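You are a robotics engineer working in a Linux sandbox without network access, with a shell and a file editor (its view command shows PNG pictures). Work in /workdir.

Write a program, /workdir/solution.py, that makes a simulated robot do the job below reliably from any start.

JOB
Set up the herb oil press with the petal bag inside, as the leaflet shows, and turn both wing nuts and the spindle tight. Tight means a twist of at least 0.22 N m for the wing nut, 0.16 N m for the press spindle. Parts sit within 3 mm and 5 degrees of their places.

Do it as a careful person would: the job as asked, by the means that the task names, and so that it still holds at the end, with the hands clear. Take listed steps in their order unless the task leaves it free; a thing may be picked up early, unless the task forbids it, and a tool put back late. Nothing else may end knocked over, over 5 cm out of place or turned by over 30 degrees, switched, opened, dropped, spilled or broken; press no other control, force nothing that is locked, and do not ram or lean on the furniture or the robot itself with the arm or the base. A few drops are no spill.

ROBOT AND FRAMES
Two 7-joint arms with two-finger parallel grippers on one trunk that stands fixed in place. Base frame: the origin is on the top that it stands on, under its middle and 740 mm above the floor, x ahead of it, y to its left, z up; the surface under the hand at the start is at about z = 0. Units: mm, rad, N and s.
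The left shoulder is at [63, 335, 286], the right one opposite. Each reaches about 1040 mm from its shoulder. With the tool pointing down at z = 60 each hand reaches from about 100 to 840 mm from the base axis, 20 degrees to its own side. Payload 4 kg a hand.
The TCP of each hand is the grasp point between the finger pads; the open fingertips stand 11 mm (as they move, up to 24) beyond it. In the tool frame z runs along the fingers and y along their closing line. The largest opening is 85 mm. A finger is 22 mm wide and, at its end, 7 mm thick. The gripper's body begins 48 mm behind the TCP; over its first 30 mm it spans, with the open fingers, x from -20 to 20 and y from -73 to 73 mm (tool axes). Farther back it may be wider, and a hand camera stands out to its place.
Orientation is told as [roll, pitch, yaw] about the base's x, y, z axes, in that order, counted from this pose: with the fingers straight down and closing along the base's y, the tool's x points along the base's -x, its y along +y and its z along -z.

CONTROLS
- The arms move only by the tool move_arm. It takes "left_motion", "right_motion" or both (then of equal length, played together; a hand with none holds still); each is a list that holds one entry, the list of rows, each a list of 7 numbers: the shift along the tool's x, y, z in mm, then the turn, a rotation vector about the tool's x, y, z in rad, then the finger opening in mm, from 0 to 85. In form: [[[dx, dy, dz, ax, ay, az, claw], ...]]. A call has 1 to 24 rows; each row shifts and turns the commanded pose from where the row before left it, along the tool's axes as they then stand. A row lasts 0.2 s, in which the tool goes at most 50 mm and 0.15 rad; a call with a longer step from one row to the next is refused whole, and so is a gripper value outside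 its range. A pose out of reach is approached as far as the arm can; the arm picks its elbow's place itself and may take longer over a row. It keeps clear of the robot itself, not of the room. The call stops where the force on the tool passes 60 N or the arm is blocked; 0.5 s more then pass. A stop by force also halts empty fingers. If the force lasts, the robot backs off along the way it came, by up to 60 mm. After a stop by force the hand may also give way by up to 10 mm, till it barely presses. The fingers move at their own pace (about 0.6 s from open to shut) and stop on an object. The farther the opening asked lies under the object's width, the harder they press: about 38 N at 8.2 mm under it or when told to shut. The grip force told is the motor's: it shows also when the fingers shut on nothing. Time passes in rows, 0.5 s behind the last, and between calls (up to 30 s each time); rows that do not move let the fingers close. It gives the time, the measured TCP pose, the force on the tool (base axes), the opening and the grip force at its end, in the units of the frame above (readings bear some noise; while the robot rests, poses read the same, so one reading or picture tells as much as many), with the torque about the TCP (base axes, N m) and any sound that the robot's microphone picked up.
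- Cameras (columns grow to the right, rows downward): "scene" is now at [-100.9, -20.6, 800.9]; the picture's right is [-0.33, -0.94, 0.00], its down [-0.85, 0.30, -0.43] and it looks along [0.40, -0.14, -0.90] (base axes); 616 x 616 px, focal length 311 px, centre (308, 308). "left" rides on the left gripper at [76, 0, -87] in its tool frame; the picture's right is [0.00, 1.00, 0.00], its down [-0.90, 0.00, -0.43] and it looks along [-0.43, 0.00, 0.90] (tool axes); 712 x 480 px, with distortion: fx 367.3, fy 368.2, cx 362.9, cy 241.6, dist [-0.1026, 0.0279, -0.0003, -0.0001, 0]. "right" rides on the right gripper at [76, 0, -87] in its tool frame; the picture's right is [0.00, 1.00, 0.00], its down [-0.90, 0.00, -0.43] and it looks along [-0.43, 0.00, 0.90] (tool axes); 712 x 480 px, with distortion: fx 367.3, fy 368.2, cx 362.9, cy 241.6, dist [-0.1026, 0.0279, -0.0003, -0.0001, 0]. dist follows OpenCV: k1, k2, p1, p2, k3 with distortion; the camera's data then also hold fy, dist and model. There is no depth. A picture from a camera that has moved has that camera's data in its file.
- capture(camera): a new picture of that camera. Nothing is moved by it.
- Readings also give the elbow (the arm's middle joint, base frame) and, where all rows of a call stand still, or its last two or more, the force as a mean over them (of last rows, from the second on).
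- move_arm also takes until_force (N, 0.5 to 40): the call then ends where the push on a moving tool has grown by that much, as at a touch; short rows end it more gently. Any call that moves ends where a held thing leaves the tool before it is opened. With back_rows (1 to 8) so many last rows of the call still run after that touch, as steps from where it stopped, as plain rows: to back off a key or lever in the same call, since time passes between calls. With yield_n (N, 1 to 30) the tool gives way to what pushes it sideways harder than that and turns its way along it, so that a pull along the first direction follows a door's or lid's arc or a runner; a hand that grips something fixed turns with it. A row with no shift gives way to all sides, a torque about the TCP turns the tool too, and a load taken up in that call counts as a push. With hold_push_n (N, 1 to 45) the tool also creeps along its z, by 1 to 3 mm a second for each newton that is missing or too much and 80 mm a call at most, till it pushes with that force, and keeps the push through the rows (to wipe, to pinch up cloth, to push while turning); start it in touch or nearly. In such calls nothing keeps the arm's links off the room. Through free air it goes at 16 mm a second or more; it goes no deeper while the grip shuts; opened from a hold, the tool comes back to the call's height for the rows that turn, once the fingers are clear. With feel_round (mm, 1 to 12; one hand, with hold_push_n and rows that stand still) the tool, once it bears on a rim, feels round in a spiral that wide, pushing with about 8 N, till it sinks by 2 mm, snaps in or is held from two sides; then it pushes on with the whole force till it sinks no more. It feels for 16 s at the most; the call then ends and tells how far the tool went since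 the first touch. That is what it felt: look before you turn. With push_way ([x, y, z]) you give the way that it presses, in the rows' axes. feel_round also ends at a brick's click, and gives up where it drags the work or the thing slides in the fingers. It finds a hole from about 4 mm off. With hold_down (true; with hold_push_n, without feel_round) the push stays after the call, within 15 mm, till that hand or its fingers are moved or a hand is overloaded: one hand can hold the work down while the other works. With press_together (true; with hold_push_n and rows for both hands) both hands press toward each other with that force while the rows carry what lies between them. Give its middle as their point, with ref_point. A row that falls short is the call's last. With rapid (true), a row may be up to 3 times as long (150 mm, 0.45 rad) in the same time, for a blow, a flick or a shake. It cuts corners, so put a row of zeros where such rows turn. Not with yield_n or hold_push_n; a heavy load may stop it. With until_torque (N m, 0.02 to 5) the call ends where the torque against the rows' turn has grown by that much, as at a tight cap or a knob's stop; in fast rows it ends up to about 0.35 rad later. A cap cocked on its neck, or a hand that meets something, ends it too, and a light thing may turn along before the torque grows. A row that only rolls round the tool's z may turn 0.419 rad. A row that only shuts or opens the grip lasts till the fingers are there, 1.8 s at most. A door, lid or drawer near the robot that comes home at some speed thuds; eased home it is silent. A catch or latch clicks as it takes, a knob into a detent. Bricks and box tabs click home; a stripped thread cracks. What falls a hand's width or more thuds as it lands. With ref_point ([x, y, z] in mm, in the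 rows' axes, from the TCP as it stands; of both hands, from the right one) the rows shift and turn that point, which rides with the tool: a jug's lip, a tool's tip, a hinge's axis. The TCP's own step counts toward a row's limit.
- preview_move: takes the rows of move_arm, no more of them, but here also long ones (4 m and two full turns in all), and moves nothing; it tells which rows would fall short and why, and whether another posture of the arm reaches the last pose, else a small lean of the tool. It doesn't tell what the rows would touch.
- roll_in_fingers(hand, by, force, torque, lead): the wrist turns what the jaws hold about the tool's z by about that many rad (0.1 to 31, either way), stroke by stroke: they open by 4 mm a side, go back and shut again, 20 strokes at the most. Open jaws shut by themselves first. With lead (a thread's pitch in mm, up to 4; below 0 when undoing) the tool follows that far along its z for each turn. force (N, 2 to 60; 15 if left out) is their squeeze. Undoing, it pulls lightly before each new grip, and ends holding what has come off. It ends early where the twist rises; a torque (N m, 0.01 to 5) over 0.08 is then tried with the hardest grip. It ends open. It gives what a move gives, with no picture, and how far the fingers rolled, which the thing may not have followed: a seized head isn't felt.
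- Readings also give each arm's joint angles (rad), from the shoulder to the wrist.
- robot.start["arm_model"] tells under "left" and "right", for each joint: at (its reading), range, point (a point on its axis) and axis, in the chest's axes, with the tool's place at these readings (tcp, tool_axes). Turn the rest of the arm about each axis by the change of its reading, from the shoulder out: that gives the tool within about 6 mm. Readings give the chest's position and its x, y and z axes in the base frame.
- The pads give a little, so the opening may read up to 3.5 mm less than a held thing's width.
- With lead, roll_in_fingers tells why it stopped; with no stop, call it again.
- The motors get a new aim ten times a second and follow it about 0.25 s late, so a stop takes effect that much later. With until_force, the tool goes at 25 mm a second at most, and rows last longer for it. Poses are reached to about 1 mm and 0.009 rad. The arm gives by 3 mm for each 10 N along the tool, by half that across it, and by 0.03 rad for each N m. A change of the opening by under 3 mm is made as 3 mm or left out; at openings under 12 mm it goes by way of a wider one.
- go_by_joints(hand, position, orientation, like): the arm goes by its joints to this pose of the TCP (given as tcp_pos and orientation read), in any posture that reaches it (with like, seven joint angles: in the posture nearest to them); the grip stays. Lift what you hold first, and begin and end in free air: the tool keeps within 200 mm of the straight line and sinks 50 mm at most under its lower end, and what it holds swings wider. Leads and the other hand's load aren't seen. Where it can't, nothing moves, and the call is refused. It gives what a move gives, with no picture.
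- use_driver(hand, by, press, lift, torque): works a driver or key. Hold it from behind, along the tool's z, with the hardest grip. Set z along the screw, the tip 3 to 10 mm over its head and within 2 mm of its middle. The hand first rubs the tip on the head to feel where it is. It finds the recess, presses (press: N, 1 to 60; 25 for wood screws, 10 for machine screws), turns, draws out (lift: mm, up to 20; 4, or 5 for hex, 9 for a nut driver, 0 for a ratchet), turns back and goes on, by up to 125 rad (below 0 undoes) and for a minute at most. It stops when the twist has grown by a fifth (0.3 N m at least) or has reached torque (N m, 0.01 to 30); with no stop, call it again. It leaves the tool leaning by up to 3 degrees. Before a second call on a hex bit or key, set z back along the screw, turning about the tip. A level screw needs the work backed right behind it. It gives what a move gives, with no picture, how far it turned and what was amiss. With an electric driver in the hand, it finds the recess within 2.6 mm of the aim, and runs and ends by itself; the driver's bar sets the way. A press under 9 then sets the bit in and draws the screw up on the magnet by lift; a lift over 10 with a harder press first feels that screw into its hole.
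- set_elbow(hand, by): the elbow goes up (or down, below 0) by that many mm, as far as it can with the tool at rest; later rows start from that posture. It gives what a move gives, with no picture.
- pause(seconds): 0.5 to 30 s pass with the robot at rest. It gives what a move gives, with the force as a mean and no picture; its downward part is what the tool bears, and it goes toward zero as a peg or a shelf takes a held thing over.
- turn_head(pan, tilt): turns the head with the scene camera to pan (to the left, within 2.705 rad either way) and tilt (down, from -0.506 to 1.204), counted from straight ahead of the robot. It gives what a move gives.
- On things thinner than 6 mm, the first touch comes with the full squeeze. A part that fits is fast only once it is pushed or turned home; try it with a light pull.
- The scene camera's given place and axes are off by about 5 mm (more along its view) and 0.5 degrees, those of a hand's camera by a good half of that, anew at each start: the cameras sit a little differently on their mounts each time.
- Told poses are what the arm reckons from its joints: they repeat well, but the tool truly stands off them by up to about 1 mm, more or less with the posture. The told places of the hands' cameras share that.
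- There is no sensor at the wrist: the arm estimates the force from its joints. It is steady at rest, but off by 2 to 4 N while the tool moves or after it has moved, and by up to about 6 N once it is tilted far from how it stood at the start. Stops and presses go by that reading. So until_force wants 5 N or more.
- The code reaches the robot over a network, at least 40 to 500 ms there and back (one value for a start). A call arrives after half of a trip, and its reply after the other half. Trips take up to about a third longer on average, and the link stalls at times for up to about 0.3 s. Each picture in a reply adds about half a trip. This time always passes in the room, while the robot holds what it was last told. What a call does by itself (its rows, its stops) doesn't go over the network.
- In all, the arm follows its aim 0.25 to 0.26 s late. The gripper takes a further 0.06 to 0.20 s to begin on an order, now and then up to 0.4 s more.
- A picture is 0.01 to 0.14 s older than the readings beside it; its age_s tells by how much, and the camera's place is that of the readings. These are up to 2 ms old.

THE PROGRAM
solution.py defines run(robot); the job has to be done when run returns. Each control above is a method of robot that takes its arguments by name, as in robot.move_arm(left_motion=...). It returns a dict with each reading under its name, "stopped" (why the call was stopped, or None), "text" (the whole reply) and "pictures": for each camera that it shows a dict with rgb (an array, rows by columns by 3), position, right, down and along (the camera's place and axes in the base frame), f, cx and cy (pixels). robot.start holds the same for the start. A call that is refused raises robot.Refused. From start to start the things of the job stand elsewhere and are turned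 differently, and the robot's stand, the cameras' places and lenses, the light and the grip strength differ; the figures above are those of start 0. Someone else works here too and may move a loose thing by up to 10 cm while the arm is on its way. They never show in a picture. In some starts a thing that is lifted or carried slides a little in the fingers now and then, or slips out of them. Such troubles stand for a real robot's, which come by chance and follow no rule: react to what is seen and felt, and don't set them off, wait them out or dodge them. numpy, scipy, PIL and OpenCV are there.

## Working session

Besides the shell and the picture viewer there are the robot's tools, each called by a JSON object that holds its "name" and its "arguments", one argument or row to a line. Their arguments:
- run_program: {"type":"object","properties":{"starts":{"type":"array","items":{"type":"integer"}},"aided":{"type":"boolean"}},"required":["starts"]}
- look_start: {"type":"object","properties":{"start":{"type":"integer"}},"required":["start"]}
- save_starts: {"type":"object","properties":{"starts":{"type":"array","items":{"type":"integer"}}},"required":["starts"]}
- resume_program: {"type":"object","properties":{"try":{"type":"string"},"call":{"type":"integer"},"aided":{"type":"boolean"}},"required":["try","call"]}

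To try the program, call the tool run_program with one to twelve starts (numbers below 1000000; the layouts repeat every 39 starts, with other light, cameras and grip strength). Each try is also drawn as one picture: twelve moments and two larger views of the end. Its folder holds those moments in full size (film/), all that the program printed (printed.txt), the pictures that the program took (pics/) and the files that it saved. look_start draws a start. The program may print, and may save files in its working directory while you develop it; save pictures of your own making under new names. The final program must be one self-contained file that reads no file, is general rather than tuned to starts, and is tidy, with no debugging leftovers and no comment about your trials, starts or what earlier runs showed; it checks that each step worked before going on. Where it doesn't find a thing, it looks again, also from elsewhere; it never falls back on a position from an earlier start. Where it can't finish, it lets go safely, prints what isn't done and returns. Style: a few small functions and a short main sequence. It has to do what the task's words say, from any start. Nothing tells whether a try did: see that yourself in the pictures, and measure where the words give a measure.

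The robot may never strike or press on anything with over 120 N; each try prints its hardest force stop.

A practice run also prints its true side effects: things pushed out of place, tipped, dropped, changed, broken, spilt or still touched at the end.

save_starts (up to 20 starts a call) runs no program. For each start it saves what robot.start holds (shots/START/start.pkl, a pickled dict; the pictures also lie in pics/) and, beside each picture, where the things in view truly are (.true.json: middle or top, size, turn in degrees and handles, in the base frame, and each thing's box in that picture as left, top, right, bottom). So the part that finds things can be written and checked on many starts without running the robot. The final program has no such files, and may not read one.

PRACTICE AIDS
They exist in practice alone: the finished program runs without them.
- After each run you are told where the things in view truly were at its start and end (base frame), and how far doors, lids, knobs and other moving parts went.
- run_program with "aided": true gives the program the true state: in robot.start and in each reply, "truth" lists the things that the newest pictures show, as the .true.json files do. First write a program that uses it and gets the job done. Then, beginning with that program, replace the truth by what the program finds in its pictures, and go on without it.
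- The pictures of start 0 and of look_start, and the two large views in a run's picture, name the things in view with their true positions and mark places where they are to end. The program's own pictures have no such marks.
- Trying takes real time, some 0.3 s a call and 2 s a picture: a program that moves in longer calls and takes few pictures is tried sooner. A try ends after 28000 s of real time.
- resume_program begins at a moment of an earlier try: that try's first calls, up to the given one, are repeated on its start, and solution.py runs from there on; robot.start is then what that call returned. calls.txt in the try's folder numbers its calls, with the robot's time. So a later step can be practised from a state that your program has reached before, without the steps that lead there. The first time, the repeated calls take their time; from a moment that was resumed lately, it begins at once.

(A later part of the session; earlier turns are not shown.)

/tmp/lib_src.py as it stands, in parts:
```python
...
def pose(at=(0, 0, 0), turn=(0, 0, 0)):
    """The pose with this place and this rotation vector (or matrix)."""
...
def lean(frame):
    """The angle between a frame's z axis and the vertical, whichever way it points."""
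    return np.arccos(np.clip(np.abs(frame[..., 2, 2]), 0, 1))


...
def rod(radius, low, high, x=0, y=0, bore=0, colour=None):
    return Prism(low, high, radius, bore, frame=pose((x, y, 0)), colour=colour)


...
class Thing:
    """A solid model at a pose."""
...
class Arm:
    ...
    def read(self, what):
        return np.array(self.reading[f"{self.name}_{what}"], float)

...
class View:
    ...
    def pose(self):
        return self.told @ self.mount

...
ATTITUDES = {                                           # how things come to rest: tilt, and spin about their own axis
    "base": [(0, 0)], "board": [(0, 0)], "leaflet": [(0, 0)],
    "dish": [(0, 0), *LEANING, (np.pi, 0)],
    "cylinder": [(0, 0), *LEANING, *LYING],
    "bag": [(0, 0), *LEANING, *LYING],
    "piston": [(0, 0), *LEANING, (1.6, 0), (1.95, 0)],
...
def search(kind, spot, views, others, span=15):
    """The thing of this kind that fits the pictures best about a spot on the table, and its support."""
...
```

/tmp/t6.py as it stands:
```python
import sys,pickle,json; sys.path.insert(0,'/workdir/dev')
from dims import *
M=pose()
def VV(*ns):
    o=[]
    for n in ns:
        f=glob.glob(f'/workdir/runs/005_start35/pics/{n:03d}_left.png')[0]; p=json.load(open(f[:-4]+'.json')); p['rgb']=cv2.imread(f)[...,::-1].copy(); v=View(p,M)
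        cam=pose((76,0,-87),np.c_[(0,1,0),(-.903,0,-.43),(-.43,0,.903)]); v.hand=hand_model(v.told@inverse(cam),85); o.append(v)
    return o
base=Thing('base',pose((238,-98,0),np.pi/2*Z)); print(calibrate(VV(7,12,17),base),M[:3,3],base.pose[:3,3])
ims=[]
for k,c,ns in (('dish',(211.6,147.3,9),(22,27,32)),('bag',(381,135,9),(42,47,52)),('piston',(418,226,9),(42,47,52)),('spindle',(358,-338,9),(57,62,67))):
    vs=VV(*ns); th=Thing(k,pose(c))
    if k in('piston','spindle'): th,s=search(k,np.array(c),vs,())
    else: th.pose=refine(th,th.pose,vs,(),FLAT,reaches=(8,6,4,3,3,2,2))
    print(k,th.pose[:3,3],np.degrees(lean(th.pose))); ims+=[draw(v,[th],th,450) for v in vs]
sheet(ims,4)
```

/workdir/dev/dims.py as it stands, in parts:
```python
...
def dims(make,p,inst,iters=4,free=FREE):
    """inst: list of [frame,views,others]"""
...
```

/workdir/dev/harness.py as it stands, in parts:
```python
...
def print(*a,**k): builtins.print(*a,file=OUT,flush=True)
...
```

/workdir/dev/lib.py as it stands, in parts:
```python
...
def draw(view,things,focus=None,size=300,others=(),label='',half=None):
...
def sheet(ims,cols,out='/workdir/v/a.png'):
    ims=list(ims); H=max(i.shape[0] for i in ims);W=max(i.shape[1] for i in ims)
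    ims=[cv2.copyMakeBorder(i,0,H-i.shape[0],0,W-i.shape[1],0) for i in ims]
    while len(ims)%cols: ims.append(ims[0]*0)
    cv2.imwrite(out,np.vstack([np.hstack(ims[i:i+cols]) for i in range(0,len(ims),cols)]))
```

View /workdir/v/a.png

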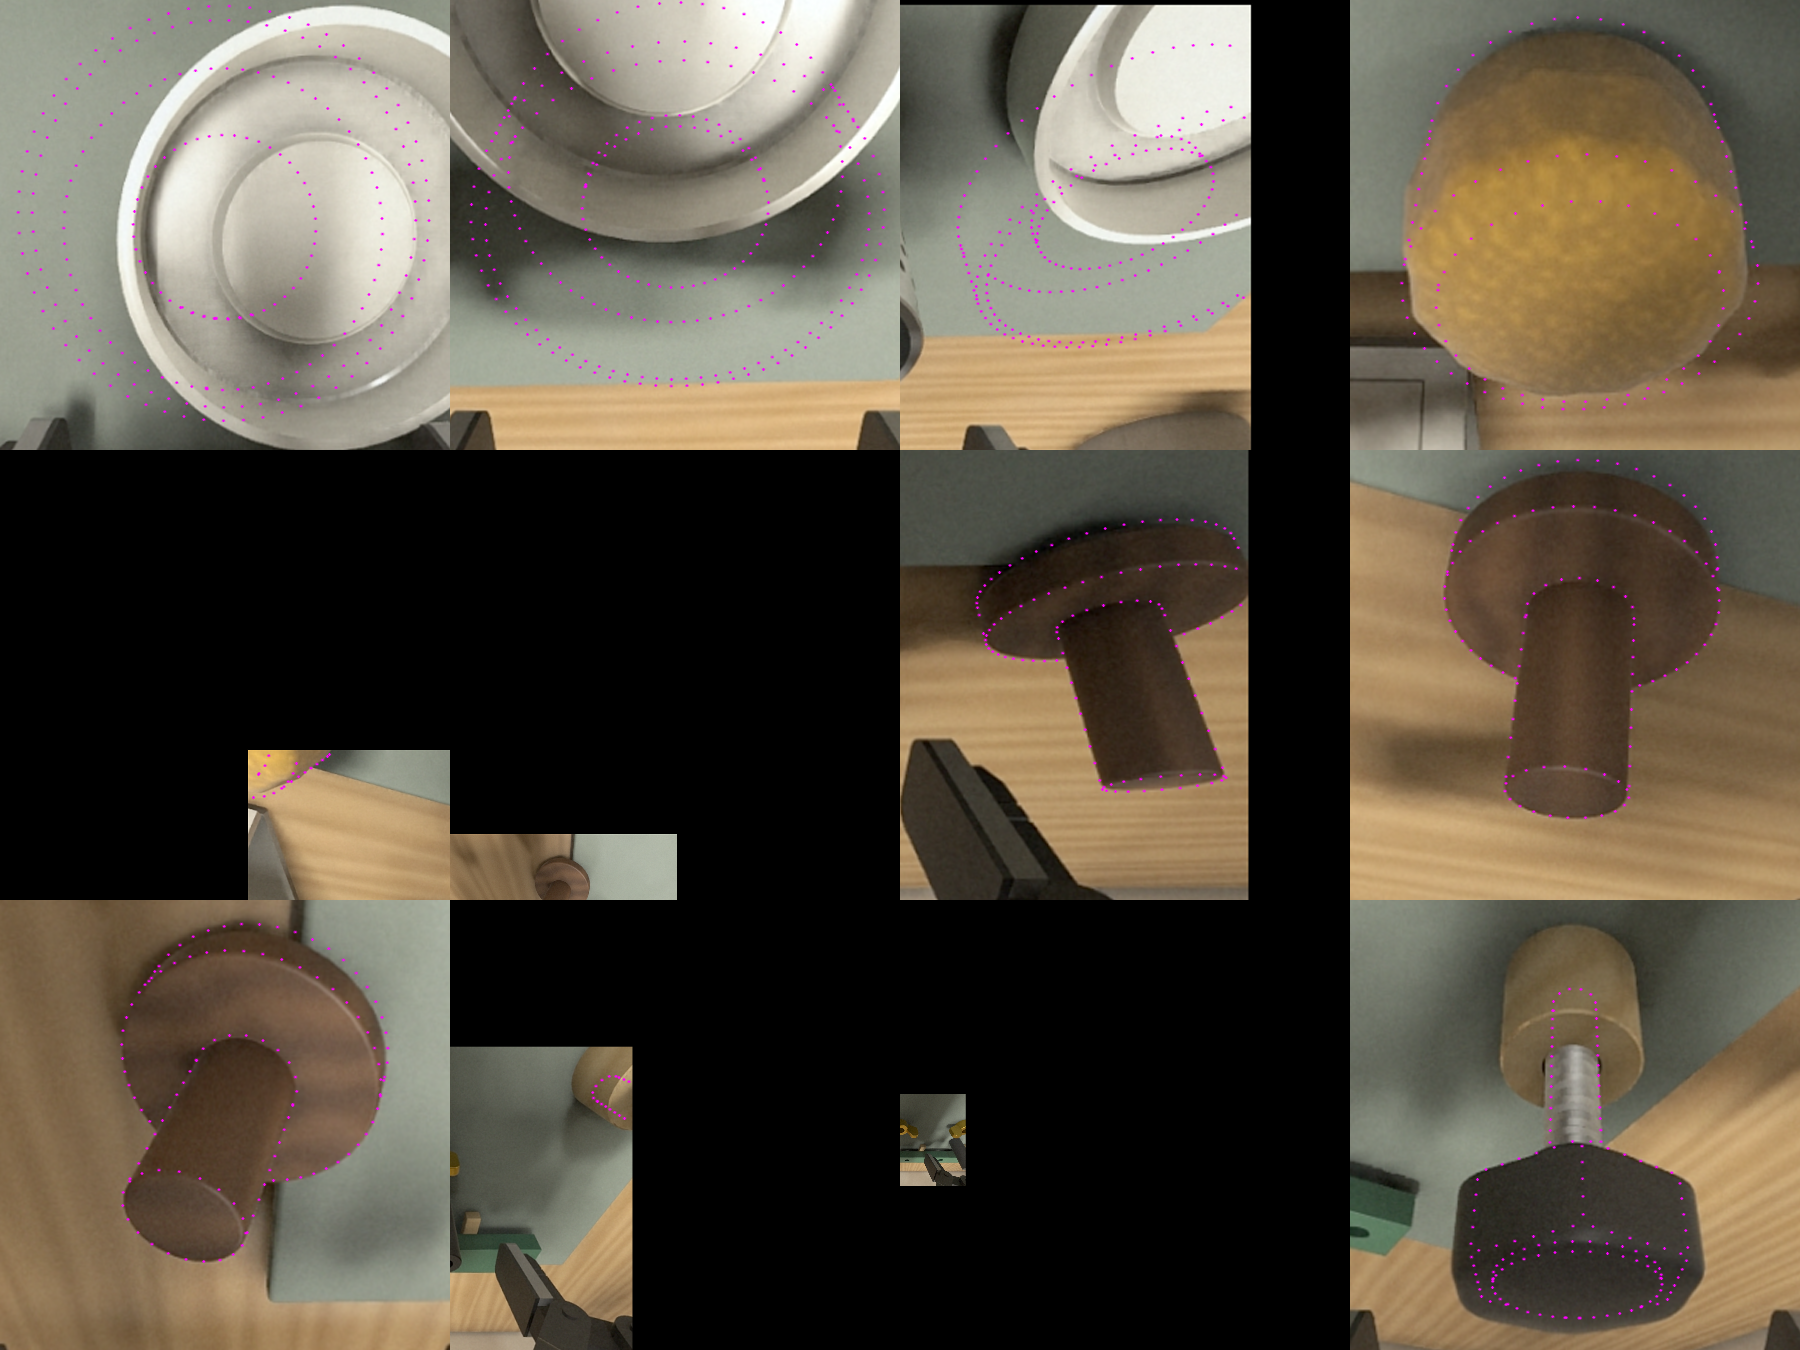

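```bash
cd /workdir && python3 - <<'EOF'
s=open('/tmp/t6.py').read(); a=s.index('ims=[]')
s=s[:a]+'''
ims=[]
ATTITUDES['dish']=[(0,0)]
vs=VV(22,27,32); th,s=search('dish',np.array([211,147,9.]),vs,(),40); th,s=search('dish',th.middle,vs,(),8); print(th.pose[:3,3],s)
mk=lambda ro,ri,top,fl,fr,br,bt,rb,zb:[rod(ro,13,top,bore=ri),rod(rb,zb,13,bore=fr),rod(fr,2,fl),rod(br,fl,bt)]
I=[[th.pose,vs,()]]; p=dims(mk,dict(ro=45,ri=42,top=26,fl=4,fr=41,br=23,bt=10,rb=44.5,zb=1),I,5); t=Thing('d',I[0][0],mk(**p)); print(t.pose[:3,3],lean(t.pose)); ims+=[draw(v,[t],t,600) for v in vs]
vs=VV(42,47,52); th,s=search('piston',np.array([418,226,9.]),vs,())
mk=lambda r,h,s,lo:[rod(r,lo,h),rod(s,h,46)]
I=[[th.pose,vs,()]]; p=dims(mk,dict(r=25,h=10,s=10,lo=2),I,4); t=Thing('d',I[0][0],mk(**p)); print(t.pose[:3,3],lean(t.pose)); ims+=[draw(v,[t],t,600) for v in vs[1:]]
t=Thing('b',pose((380.7,134.6,9)),[rod(21.8,4,31),rod(18,1,35)]); ims+=[draw(vs[0],[t],t,600)]
sheet(ims,3)
'''
open('/tmp/t6.py','w').write(s)
EOF
python3 /tmp/t6.py
```

```text
True [-4.01 -2.35 -4.07] [237.46 -98.16   0.  ]
[250.72 147.4   -0.59] 0.23065573108560924
1.236 {'ro': 44.92, 'ri': 41.89, 'top': 26.14, 'fl': 4.1, 'fr': 41.0, 'br': 23.01, 'bt': 10.03, 'rb': 44.48, 'zb': 0.86}
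1.256 {'ro': 44.89, 'ri': 41.85, 'top': 26.21, 'fl': 4.17, 'fr': 41.02, 'br': 23.02, 'bt': 10.02, 'rb': 44.44, 'zb': 0.82}
1.328 {'ro': 44.88, 'ri': 41.84, 'top': 26.3, 'fl': 4.28, 'fr': 41.04, 'br': 23.05, 'bt': 10.04, 'rb': 44.39, 'zb': 0.75}
1.25 {'ro': 44.88, 'ri': 41.82, 'top': 26.38, 'fl': 4.41, 'fr': 41.06, 'br': 23.06, 'bt': 10.1, 'rb': 44.35, 'zb': 0.69}
1.228 {'ro': 44.89, 'ri': 41.82, 'top': 26.43, 'fl': 4.51, 'fr': 41.08, 'br': 23.07, 'bt': 10.13, 'rb': 44.32, 'zb': 0.63}
[250.6  147.56  -1.05] 0.01471918284431053
0.61 {'r': 24.99, 'h': 10.0, 's': 9.96, 'lo': 2.18}
0.557 {'r': 24.99, 'h': 10.02, 's': 9.94, 'lo': 2.39}
0.546 {'r': 25.0, 'h': 10.01, 's': 9.92, 'lo': 2.49}
0.537 {'r': 25.0, 'h': 10.01, 's': 9.92, 'lo': 2.53}
[410.59 225.8    7.69] 0.30329685600379097
```

View /workdir/v/a.png

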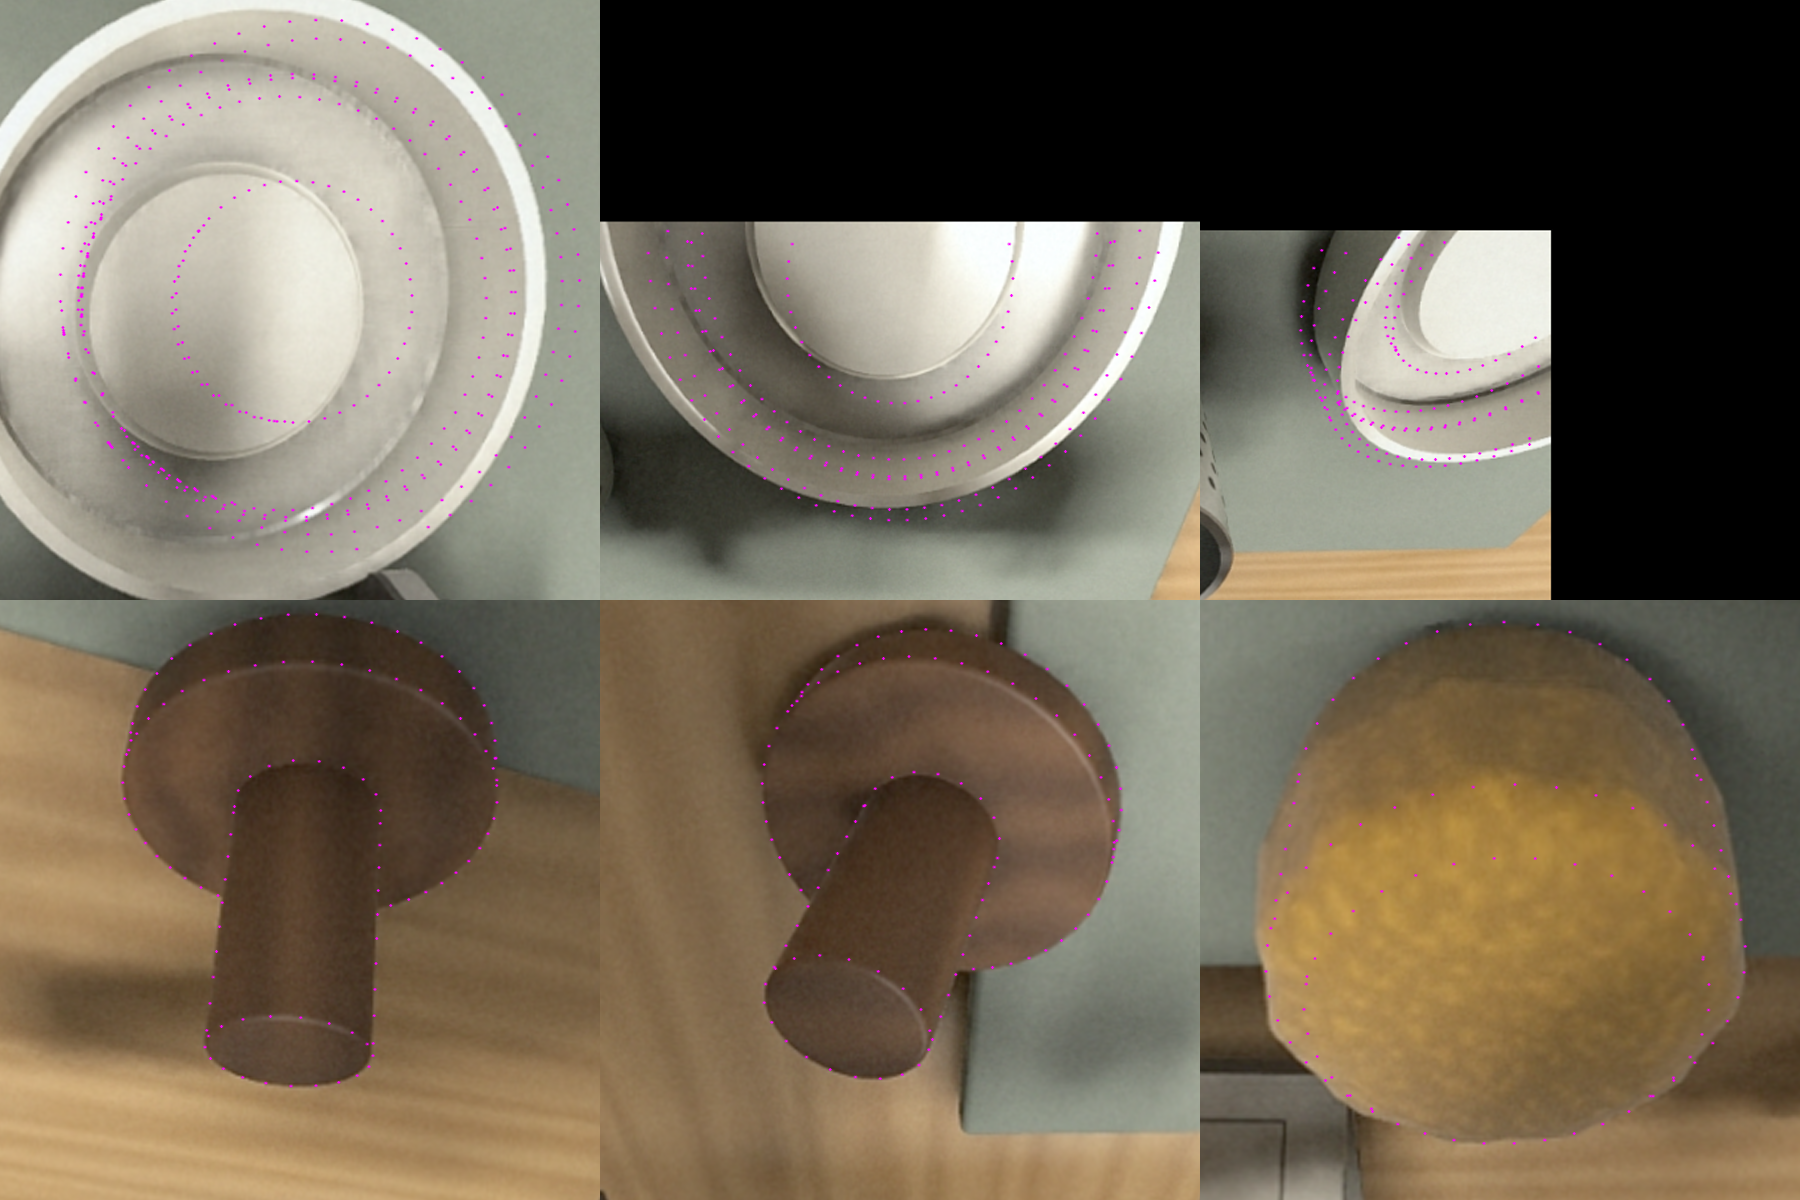

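```bash
cd /workdir && python3 - <<'EOF'
s=open('/tmp/t6.py').read()
s=s.replace("th,s=search('dish',np.array([211,147,9.]),vs,(),40); th,s=search('dish',th.middle,vs,(),8)","th,s=max((search('dish',np.array([x,y,9.]),vs,(),6) for x in range(215,260,10) for y in range(135,165,10)),key=lambda r:r[1])")
a=s.index("vs=VV(42,47,52)"); s=s[:a]+"sheet(ims,3)\n"
open('/tmp/t6.py','w').write(s)
EOF
python3 /tmp/t6.py
```

```text
True [-4.01 -2.35 -4.07] [237.46 -98.16   0.  ]
[255.6  149.55   0.95] 0.27435293518944986
1.145 {'ro': 45.05, 'ri': 42.09, 'top': 26.15, 'fl': 3.98, 'fr': 41.07, 'br': 23.01, 'bt': 10.14, 'rb': 44.53, 'zb': 1.01}
1.185 {'ro': 45.07, 'ri': 42.14, 'top': 26.2, 'fl': 3.95, 'fr': 41.11, 'br': 23.03, 'bt': 10.21, 'rb': 44.57, 'zb': 1.07}
1.149 {'ro': 45.07, 'ri': 42.18, 'top': 26.25, 'fl': 3.88, 'fr': 41.16, 'br': 23.04, 'bt': 10.23, 'rb': 44.56, 'zb': 1.11}
1.153 {'ro': 45.06, 'ri': 42.19, 'top': 26.28, 'fl': 3.84, 'fr': 41.18, 'br': 23.06, 'bt': 10.23, 'rb': 44.58, 'zb': 1.02}
1.165 {'ro': 45.06, 'ri': 42.2, 'top': 26.31, 'fl': 3.77, 'fr': 41.21, 'br': 23.08, 'bt': 10.22, 'rb': 44.59, 'zb': 1.03}
[255.75 149.74   1.03] 0.04563906422647374
```

View /workdir/v/a.png

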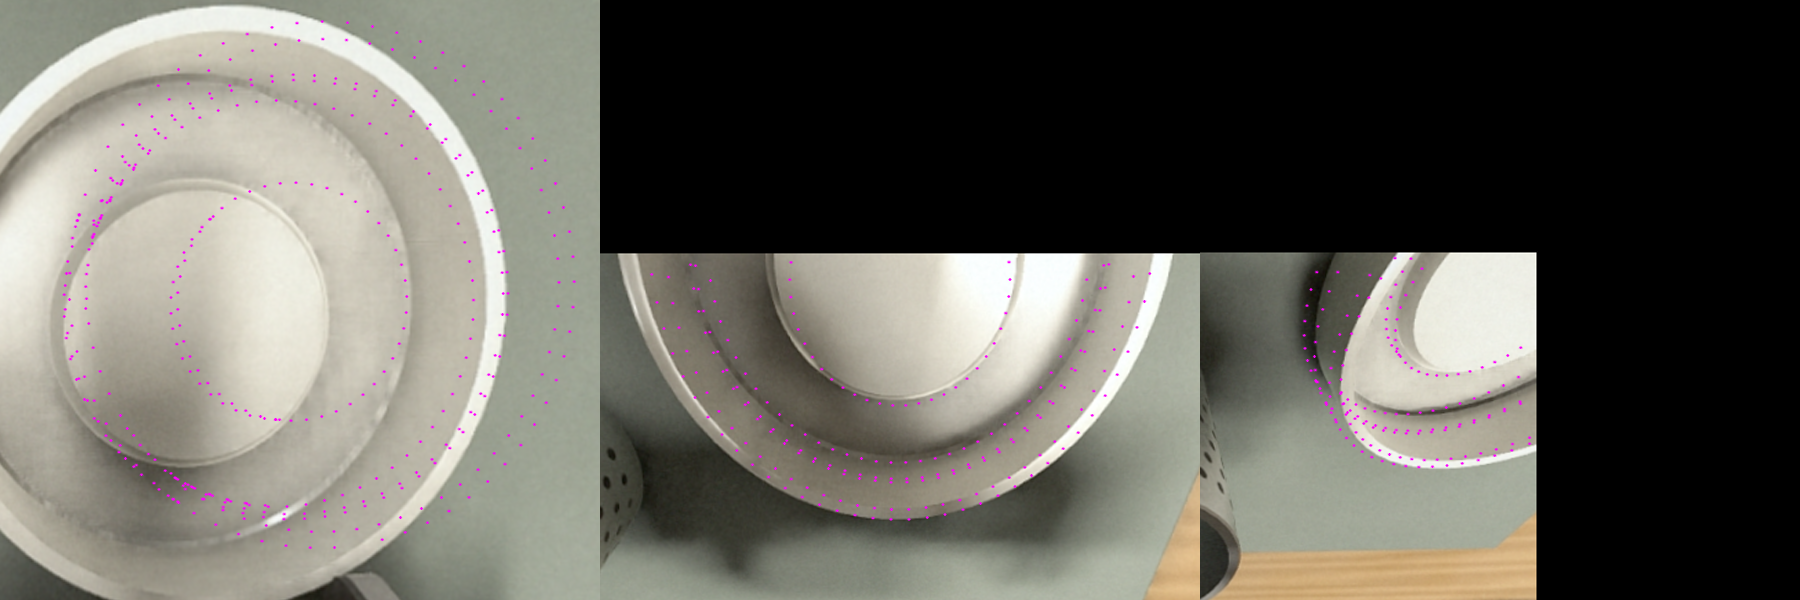

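```bash
cd /workdir && python3 - <<'EOF'
s=open('/tmp/t6.py').read()
a=s.index("vs=VV(22,27,32)"); s=s[:a]+'''
vs=VV(22,27,32); I=[]
for v in vs:
    th,s=max((search('dish',np.array([x,y,9.]),[v],(),6) for x in range(215,280,10) for y in range(135,165,10)),key=lambda r:r[1]); print(th.pose[:3,3],s,v.eye); I.append([th.pose,[v],()])
mk=lambda ri,top,fl,fr,br,bt,rb,zb:[rod(45,13,top,bore=ri),rod(rb,zb,13,bore=fr),rod(fr,2,fl),rod(br,fl,bt)]
p=dims(mk,dict(ri=42,top=26,fl=4,fr=41,br=23,bt=10,rb=44.5,zb=1),I,5)
for f,v,_ in I: t=Thing('d',f,mk(**p)); print(t.pose[:3,3],lean(t.pose)); ims+=[draw(v[0],[t],t,600)]
sheet(ims,3)
'''
open('/tmp/t6.py','w').write(s)
EOF
python3 /tmp/t6.py; grep -i -m3 dish runs/005_start35/printed.txt | cut -c1-200
```

```text
True [-4.01 -2.35 -4.07] [237.46 -98.16   0.  ]
[228.6  141.15   0.5 ] 0.4115151796394265 [209.59 128.32 149.15]
[261.5  150.64   9.58] 0.7568491767976828 [283.91 150.17 131.5 ]
[254.14 144.12  -1.27] 0.6360142190086866 [313.1  250.58 134.77]
0.803 {'ri': 41.94, 'top': 26.04, 'fl': 3.73, 'fr': 41.03, 'br': 22.97, 'bt': 10.09, 'rb': 44.45, 'zb': 1.13}
0.815 {'ri': 41.91, 'top': 26.06, 'fl': 3.49, 'fr': 41.11, 'br': 22.99, 'bt': 10.05, 'rb': 44.44, 'zb': 1.25}
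0.757 {'ri': 41.87, 'top': 26.1, 'fl': 3.35, 'fr': 41.17, 'br': 22.99, 'bt': 10.07, 'rb': 44.41, 'zb': 1.38}
0.723 {'ri': 41.87, 'top': 26.25, 'fl': 3.39, 'fr': 41.2, 'br': 23.01, 'bt': 10.16, 'rb': 44.36, 'zb': 1.62}
0.719 {'ri': 41.87, 'top': 26.34, 'fl': 3.39, 'fr': 41.21, 'br': 22.99, 'bt': 10.32, 'rb': 44.29, 'zb': 1.74}
[227.55 140.51   2.43] 0.19739377712161216
[261.56 150.59   9.43] 0.012104665148697664
[257.73 147.94   2.61] 0.026765215994925793
```

View /workdir/v/a.png

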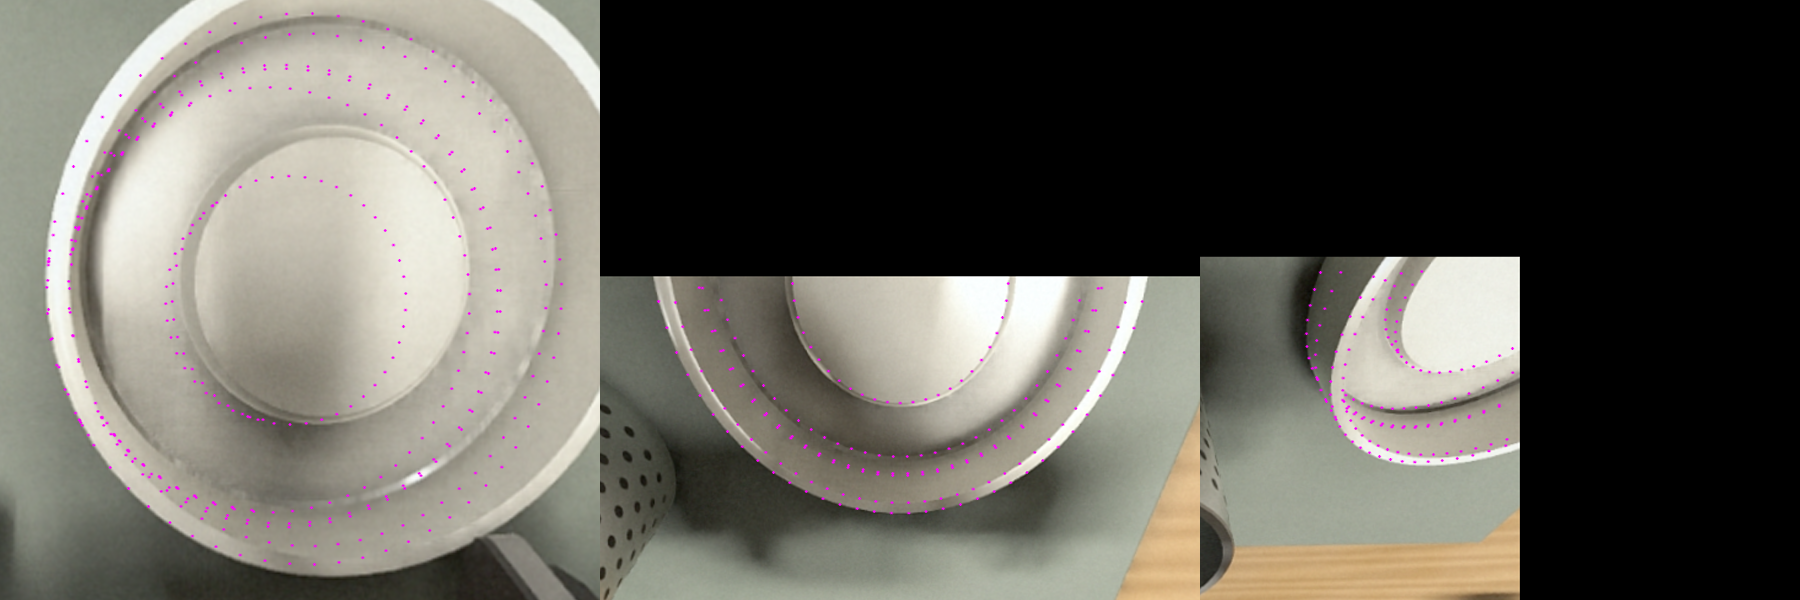

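```bash
cd /workdir && ls && ls src dev runs && wc -l src/*.py dev/*.py && cat src/01_shapes.py
```

```text
dev
pics
pr.sh
runs
shots
solution.py
src
start0
tab.py
v
dev:
__pycache__
base0.py
crop.py
data.py
dims.py
exp1.py
exp2.py
exp3.py
exp4.py
geo.py
harness.py
kin0.py
lib.py
mont.py
survey1.py

runs:
002_start1
004_start35
005_start35
006_start35
007_start35
008_start35
009_start35
010_start35
011_start35
012_start35
013_start35
014_start35
015_start35
016_start35
017_start35
018_start1
018_start18
018_start27
018_start4
019_start0
019_start12
019_start14
019_start16
019_start18
019_start19
019_start2
019_start21
019_start3
019_start5
019_start6
019_start9

src:
01_shapes.py
02_arm.py
03_vision.py
04_plan.py
  239 src/01_shapes.py
  128 src/02_arm.py
  233 src/03_vision.py
  182 src/04_plan.py
   29 dev/base0.py
    6 dev/crop.py
   20 dev/data.py
   23 dev/dims.py
   62 dev/exp1.py
   23 dev/exp2.py
   81 dev/exp3.py
   14 dev/exp4.py
   73 dev/geo.py
   25 dev/harness.py
   28 dev/kin0.py
   26 dev/lib.py
   15 dev/mont.py
   28 dev/survey1.py
 1235 total
"""Sets up the herb oil press as its leaflet shows, then turns both wing nuts and the spindle tight.

Every thing is a small solid model.  The models are fitted to the cameras' pictures, and grasps and
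paths are planned among them.  Units are mm, rad, N and N m; a pose is a 4 x 4 matrix in the base frame.
"""
from dataclasses import dataclass, field
from functools import cached_property
from itertools import product

import cv2
import numpy as np
from scipy import ndimage
from scipy.optimize import least_squares
from scipy.spatial.transform import Rotation

X, Y, Z = np.eye(3)


class Trouble(Exception):
    """A step did not go as planned."""


# ---------------------------------------------------------------- poses

def pose(at=(0, 0, 0), turn=(0, 0, 0)):
    """The pose with this place and this rotation vector (or matrix)."""
    result = np.eye(4)
    turn = np.asarray(turn, float)
    result[:3, :3] = turn if turn.ndim == 2 else cv2.Rodrigues(turn)[0]
    result[:3, 3] = at
    return result


def moved(frame, points):
    """Points of a frame (or of many frames) in the axes that the frame is given in."""
    return np.asarray(points) @ np.swapaxes(frame[..., :3, :3], -1, -2) + frame[..., None, :3, 3]


def rotation(frame):
    return Rotation.from_matrix(frame[..., :3, :3]).as_rotvec()


def unit(vectors):
    return vectors / (np.linalg.norm(vectors, axis=-1, keepdims=True) + 1e-12)


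def apart(a, b):
    return float(np.linalg.norm(a[:3, 3] - b[:3, 3]))


def lean(frame):
    """The angle between a frame's z axis and the vertical, whichever way it points."""
    return np.arccos(np.clip(np.abs(frame[..., 2, 2]), 0, 1))


def raised(frame, by):
    return pose(by * Z) @ frame


inverse = np.linalg.inv


# ---------------------------------------------------------------- solid models

class Prism:
    """A convex outline, or a circle with a bore, drawn out along z."""

    def __init__(self, low, high, radius=0, bore=0, outline=None, frame=None, colour=None):
        self.low, self.high, self.radius, self.bore, self.colour = low, high, radius, bore, colour
        self.frame = pose() if frame is None else frame
        self.round = outline is None
        self.outline = polygon(radius, 28) if self.round else np.array(outline, float)
        sides = unit(np.roll(self.outline, -1, axis=0) - self.outline)
        self.normals = np.c_[sides[:, 1], -sides[:, 0]]
        self.offsets = (self.normals * self.outline).sum(1)
        self.corners = moved(self.frame, [(*xy, z) for z in (low, high) for xy in self.outline])

    def distance(self, points):
        local = (points - self.frame[:3, 3]) @ self.frame[:3, :3]
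        if self.round:
            reach = np.hypot(local[..., 0], local[..., 1])
            side = np.maximum(reach - self.radius, self.bore - reach) if self.bore else reach - self.radius
        else:
            side = (local[..., :2] @ self.normals.T - self.offsets).max(-1)
        end = np.maximum(self.low - local[..., 2], local[..., 2] - self.high)
        return np.where((side > 0) & (end > 0), np.hypot(side, end), np.maximum(side, end))

    def hides(self, points, eyes, skin=0.25):
        """Whether the lines from points to eyes pass through the solid."""
        start = (points - self.frame[:3, 3]) @ self.frame[:3, :3]
        way = (eyes - points) @ self.frame[:3, :3] + 1e-6
        low, high = ((z - start[..., 2]) / way[..., 2] for z in (self.low + skin, self.high - skin))
        enter, leave = np.maximum(np.minimum(low, high), 0), np.minimum(np.maximum(low, high), 1)
        if not self.round:
            rates = way[..., :2] @ self.normals.T
            crossings = (self.offsets - skin - start[..., :2] @ self.normals.T) / rates
            return (np.maximum(enter, np.where(rates < 0, crossings, 0).max(-1))
                    < np.minimum(leave, np.where(rates > 0, crossings, 1).min(-1)))
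        speed = way[..., 0] ** 2 + way[..., 1] ** 2
        nearest = -(start[..., 0] * way[..., 0] + start[..., 1] * way[..., 1]) / speed
        miss = start[..., 0] ** 2 + start[..., 1] ** 2 - nearest ** 2 * speed
        wall, bore = (np.sqrt(np.maximum(radius ** 2 - miss, 0) / speed)
                      for radius in (self.radius - skin, self.bore and self.bore + skin))
        enter, leave = np.maximum(enter - nearest, -wall), np.minimum(leave - nearest, wall)
        return (enter < leave) & ((enter < -bore) | (leave > bore))

    @cached_property
    def creases(self):
        """The sharp edges, cut into short pieces."""
        counts = {radius: int(np.clip(2 * radius, 10, 64)) for radius in (self.radius, self.bore) if radius}
        loops = [polygon(radius / np.cos(np.pi / count), count) for radius, count in counts.items()]
        lines = [((*a, z), (*b, z)) for loop in loops or [self.outline] for z in (self.low, self.high)
                 for a, b in zip(loop, np.roll(loop, -1, axis=0))]
        if not self.round:
            lines += [((*xy, self.low), (*xy, self.high)) for xy in self.outline]
        return np.vstack([pieces(*ends) for ends in lines]) if not self.round else np.array(lines)

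    def edges(self, eyes):
        """For each eye, the two ends of each piece of the sharp edges and of the round side's outline."""
        lines = np.broadcast_to(self.creases, (len(eyes), *self.creases.shape))
        if self.round:
            local = (eyes - self.frame[:3, 3]) @ self.frame[:3, :3]
            spread = np.arccos(np.minimum(self.radius / np.hypot(local[:, 0], local[:, 1]), 1))
            angles = np.arctan2(local[:, 1], local[:, 0]) + np.array([spread, -spread])
            feet = self.radius * np.stack([np.cos(angles), np.sin(angles), 0 * angles], -1)
            lines = np.concatenate([lines, *(feet[:, :, None, None] + pieces(self.low * Z, self.high * Z))], 1)
        return lines @ self.frame[:3, :3].T + self.frame[:3, 3]


def pieces(a, b):
    points = np.linspace(a, b, int(np.clip(np.linalg.norm(np.subtract(a, b)) / 3.5, 1, 24)) + 1)
    return np.stack([points[:-1], points[1:]], 1)


def polygon(radius, count):
    angles = np.arange(count) * 2 * np.pi / count
    return radius * np.c_[np.cos(angles), np.sin(angles)]


def block(length, width, low, high, x=0, y=0, colour=None):
    outline = np.array([(-1, -1), (1, -1), (1, 1), (-1, 1)]) * (length / 2, width / 2)
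    return Prism(low, high, outline=outline + (x, y), colour=colour)


def rod(radius, low, high, x=0, y=0, bore=0, colour=None):
    return Prism(low, high, radius, bore, frame=pose((x, y, 0)), colour=colour)


def upright(outline, thickness, yaw=0.0, colour=None):
    """An outline in the x-z plane, drawn out along y."""
    return Prism(-thickness / 2, thickness / 2, outline=outline, colour=colour,
                 frame=pose(turn=yaw * Z) @ pose(turn=np.pi / 2 * X))


POST_X, POST_TOP, SHOULDER_TOP, PLATE_TOP, BOARD_TOP = 70, 140, 61, 12, 9
HOLDER = pose((85, 40, BOARD_TOP))
WING = [(7, 2.5), (21, 9), (21, 20), (18, 23), (14, 23), (7, 12)]
SHAPES = {
    "base": [block(179.8, 119.6, 0, 10.3, colour="green"), rod(50.7, 10.3, 16, bore=45.9),
             *(rod(radius, low, high, x) for x in (-POST_X, POST_X)
               for radius, low, high in ((9, 10.3, SHOULDER_TOP), (3.95, SHOULDER_TOP, 137), (3, 137, POST_TOP)))],
    "dish": [rod(45, 0, 26, bore=42, colour="white"), rod(42, 0, 3, colour="white"), rod(23, 3, 9, colour="white")],
    "cylinder": [rod(29, 0, 64, bore=26, colour="steel")],
    "bag": [rod(22.5, 2, 34, colour="orange"), rod(18, 0, 36, colour="orange")],
    "piston": [rod(25, 0, 10, colour="brown"), rod(10, 10, 46, colour="brown")],
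    "sleeve": [rod(9, 0, 50, bore=4.5, colour="black")],
    "crossbar": [block(172, 30, 0, 14, colour="green"), rod(6.3, 0, 14), *(rod(4.6, 0, 14, x) for x in (-POST_X, POST_X))],
    "nut": [rod(9, 0, 12, bore=4.3, colour="brass"), *(upright(WING, 4, yaw, "brass") for yaw in (0, np.pi))],
    "spindle": [rod(6, 0, 56), rod(10, 56, 64, colour="black"),
                Prism(64, 82, outline=polygon(23.5, 6), colour="black"), rod(17, 82, 84, colour="black")],
    "board": [block(270, 240, 0, BOARD_TOP, colour="board")],
    "holder": [rod(16, 0, 28, bore=6.8)],
    "pegs": [*(rod(3.5, BOARD_TOP, 23, x, 75) for x in (-75, 0)),
             *(block(10, 60, BOARD_TOP, 17, x, -80) for x in (-40, 40))],
    "column": [rod(55, 0, 330)],
    "leaflet": [upright([(-96.5, 0), (96.5, 0), (0, 265)], 420)],
}


class Thing:
    """A solid model at a pose."""

    def __init__(self, kind, frame, prisms=None):
        self.kind, self.pose, self.prisms = kind, frame, prisms or SHAPES[kind]
        self.corners = np.vstack([prism.corners for prism in self.prisms])
        self.centre = (self.corners.min(0) + self.corners.max(0)) / 2
        self.radius = np.linalg.norm(self.corners - self.centre, axis=1).max()

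    @property
    def middle(self):
        return moved(self.pose, [self.centre])[0]

    def hides(self, points, eye):
        """Whether the thing stands between points and an eye."""
        rays, aim = unit(points - eye), self.middle - eye
        hidden = (rays @ aim) ** 2 > aim @ aim - self.radius ** 2
        if hidden.any():
            local, eye = moved(inverse(self.pose), points[hidden]), moved(inverse(self.pose), [eye])
            hidden[hidden] = np.any([prism.hides(local, eye) for prism in self.prisms], 0)
        return hidden

    def distance(self, points, within=40.0):
        """How far points are from the solid (negative inside); exact only up to `within`."""
        local = (points - self.pose[:3, 3]) @ self.pose[:3, :3]
        result = np.full(local.shape[:-1], within)
        for prism in self.prisms:
            near = ((local > prism.corners.min(0) - within) & (local < prism.corners.max(0) + within)).all(-1)
            if near.any():
                result[near] = np.minimum(result[near], prism.distance(local[near]))
        return result


def distance(things, points, within=40.0):
    result = np.full(np.shape(points)[:-1], within)
    for thing in things:
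        result = np.minimum(result, thing.distance(points, within))
    return result


def fingertip(opening):
    """How far the fingertips stand beyond the TCP; the fingers swing on links 57 mm long."""
    return np.sqrt(57.0 ** 2 - (opening / 2 - 5.3) ** 2) - 32.6


def hand_spheres(opening):
    """The hand as rows of x, y, z and radius in the tool frame; the finger pads are bare points."""
    tip, y = fingertip(opening), opening / 2
    finger = [(x, y + out, tip - back, 0) for x in np.linspace(-11, 11, 7) for out in (0, 6.5)
              for back in (0, 4, 8, 13, 19, 25, 31, 37) if abs(x) == 11 or back == 0 or out == 0 and x == 0]
    finger += [(x, y + 9, tip - back, 3.5) for x in (-4, 4) for back in (10, 16, 22, 28, 34, 40)]
    finger += [(x, y + out, tip - back, 7) for x in (-9, 0, 9) for out, back in ((7, 45), (16, 49), (25, 52))]
    knuckle = np.array([56 + 0.08 * opening, -62 - 0.27 * opening])
    finger += [(x, *(share * knuckle + (1 - share) * np.array([y + 25, tip - 52])), 9)
               for x in (-7, 7) for share in (0.33, 0.67, 1)]
    body = [(x, side, -64, 16) for x in (-6, 6) for side in (-18, 0, 18)] + [(0, side, -85, 22) for side in (-22, 22)]
    body += [(0, 0, z, 44) for z in range(-120, -330, -35)]
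    body += [(-42, side, z, 16) for side in (-8, 8) for z in (-93, -109)]
    body += [(79, 0, -98, 22), (52, 0, -113, 12)] + [(60, side, -152, 24) for side in (-28, 0, 28)]
    return np.array(finger + [(x, -side, z, r) for x, side, z, r in finger] + body)
```

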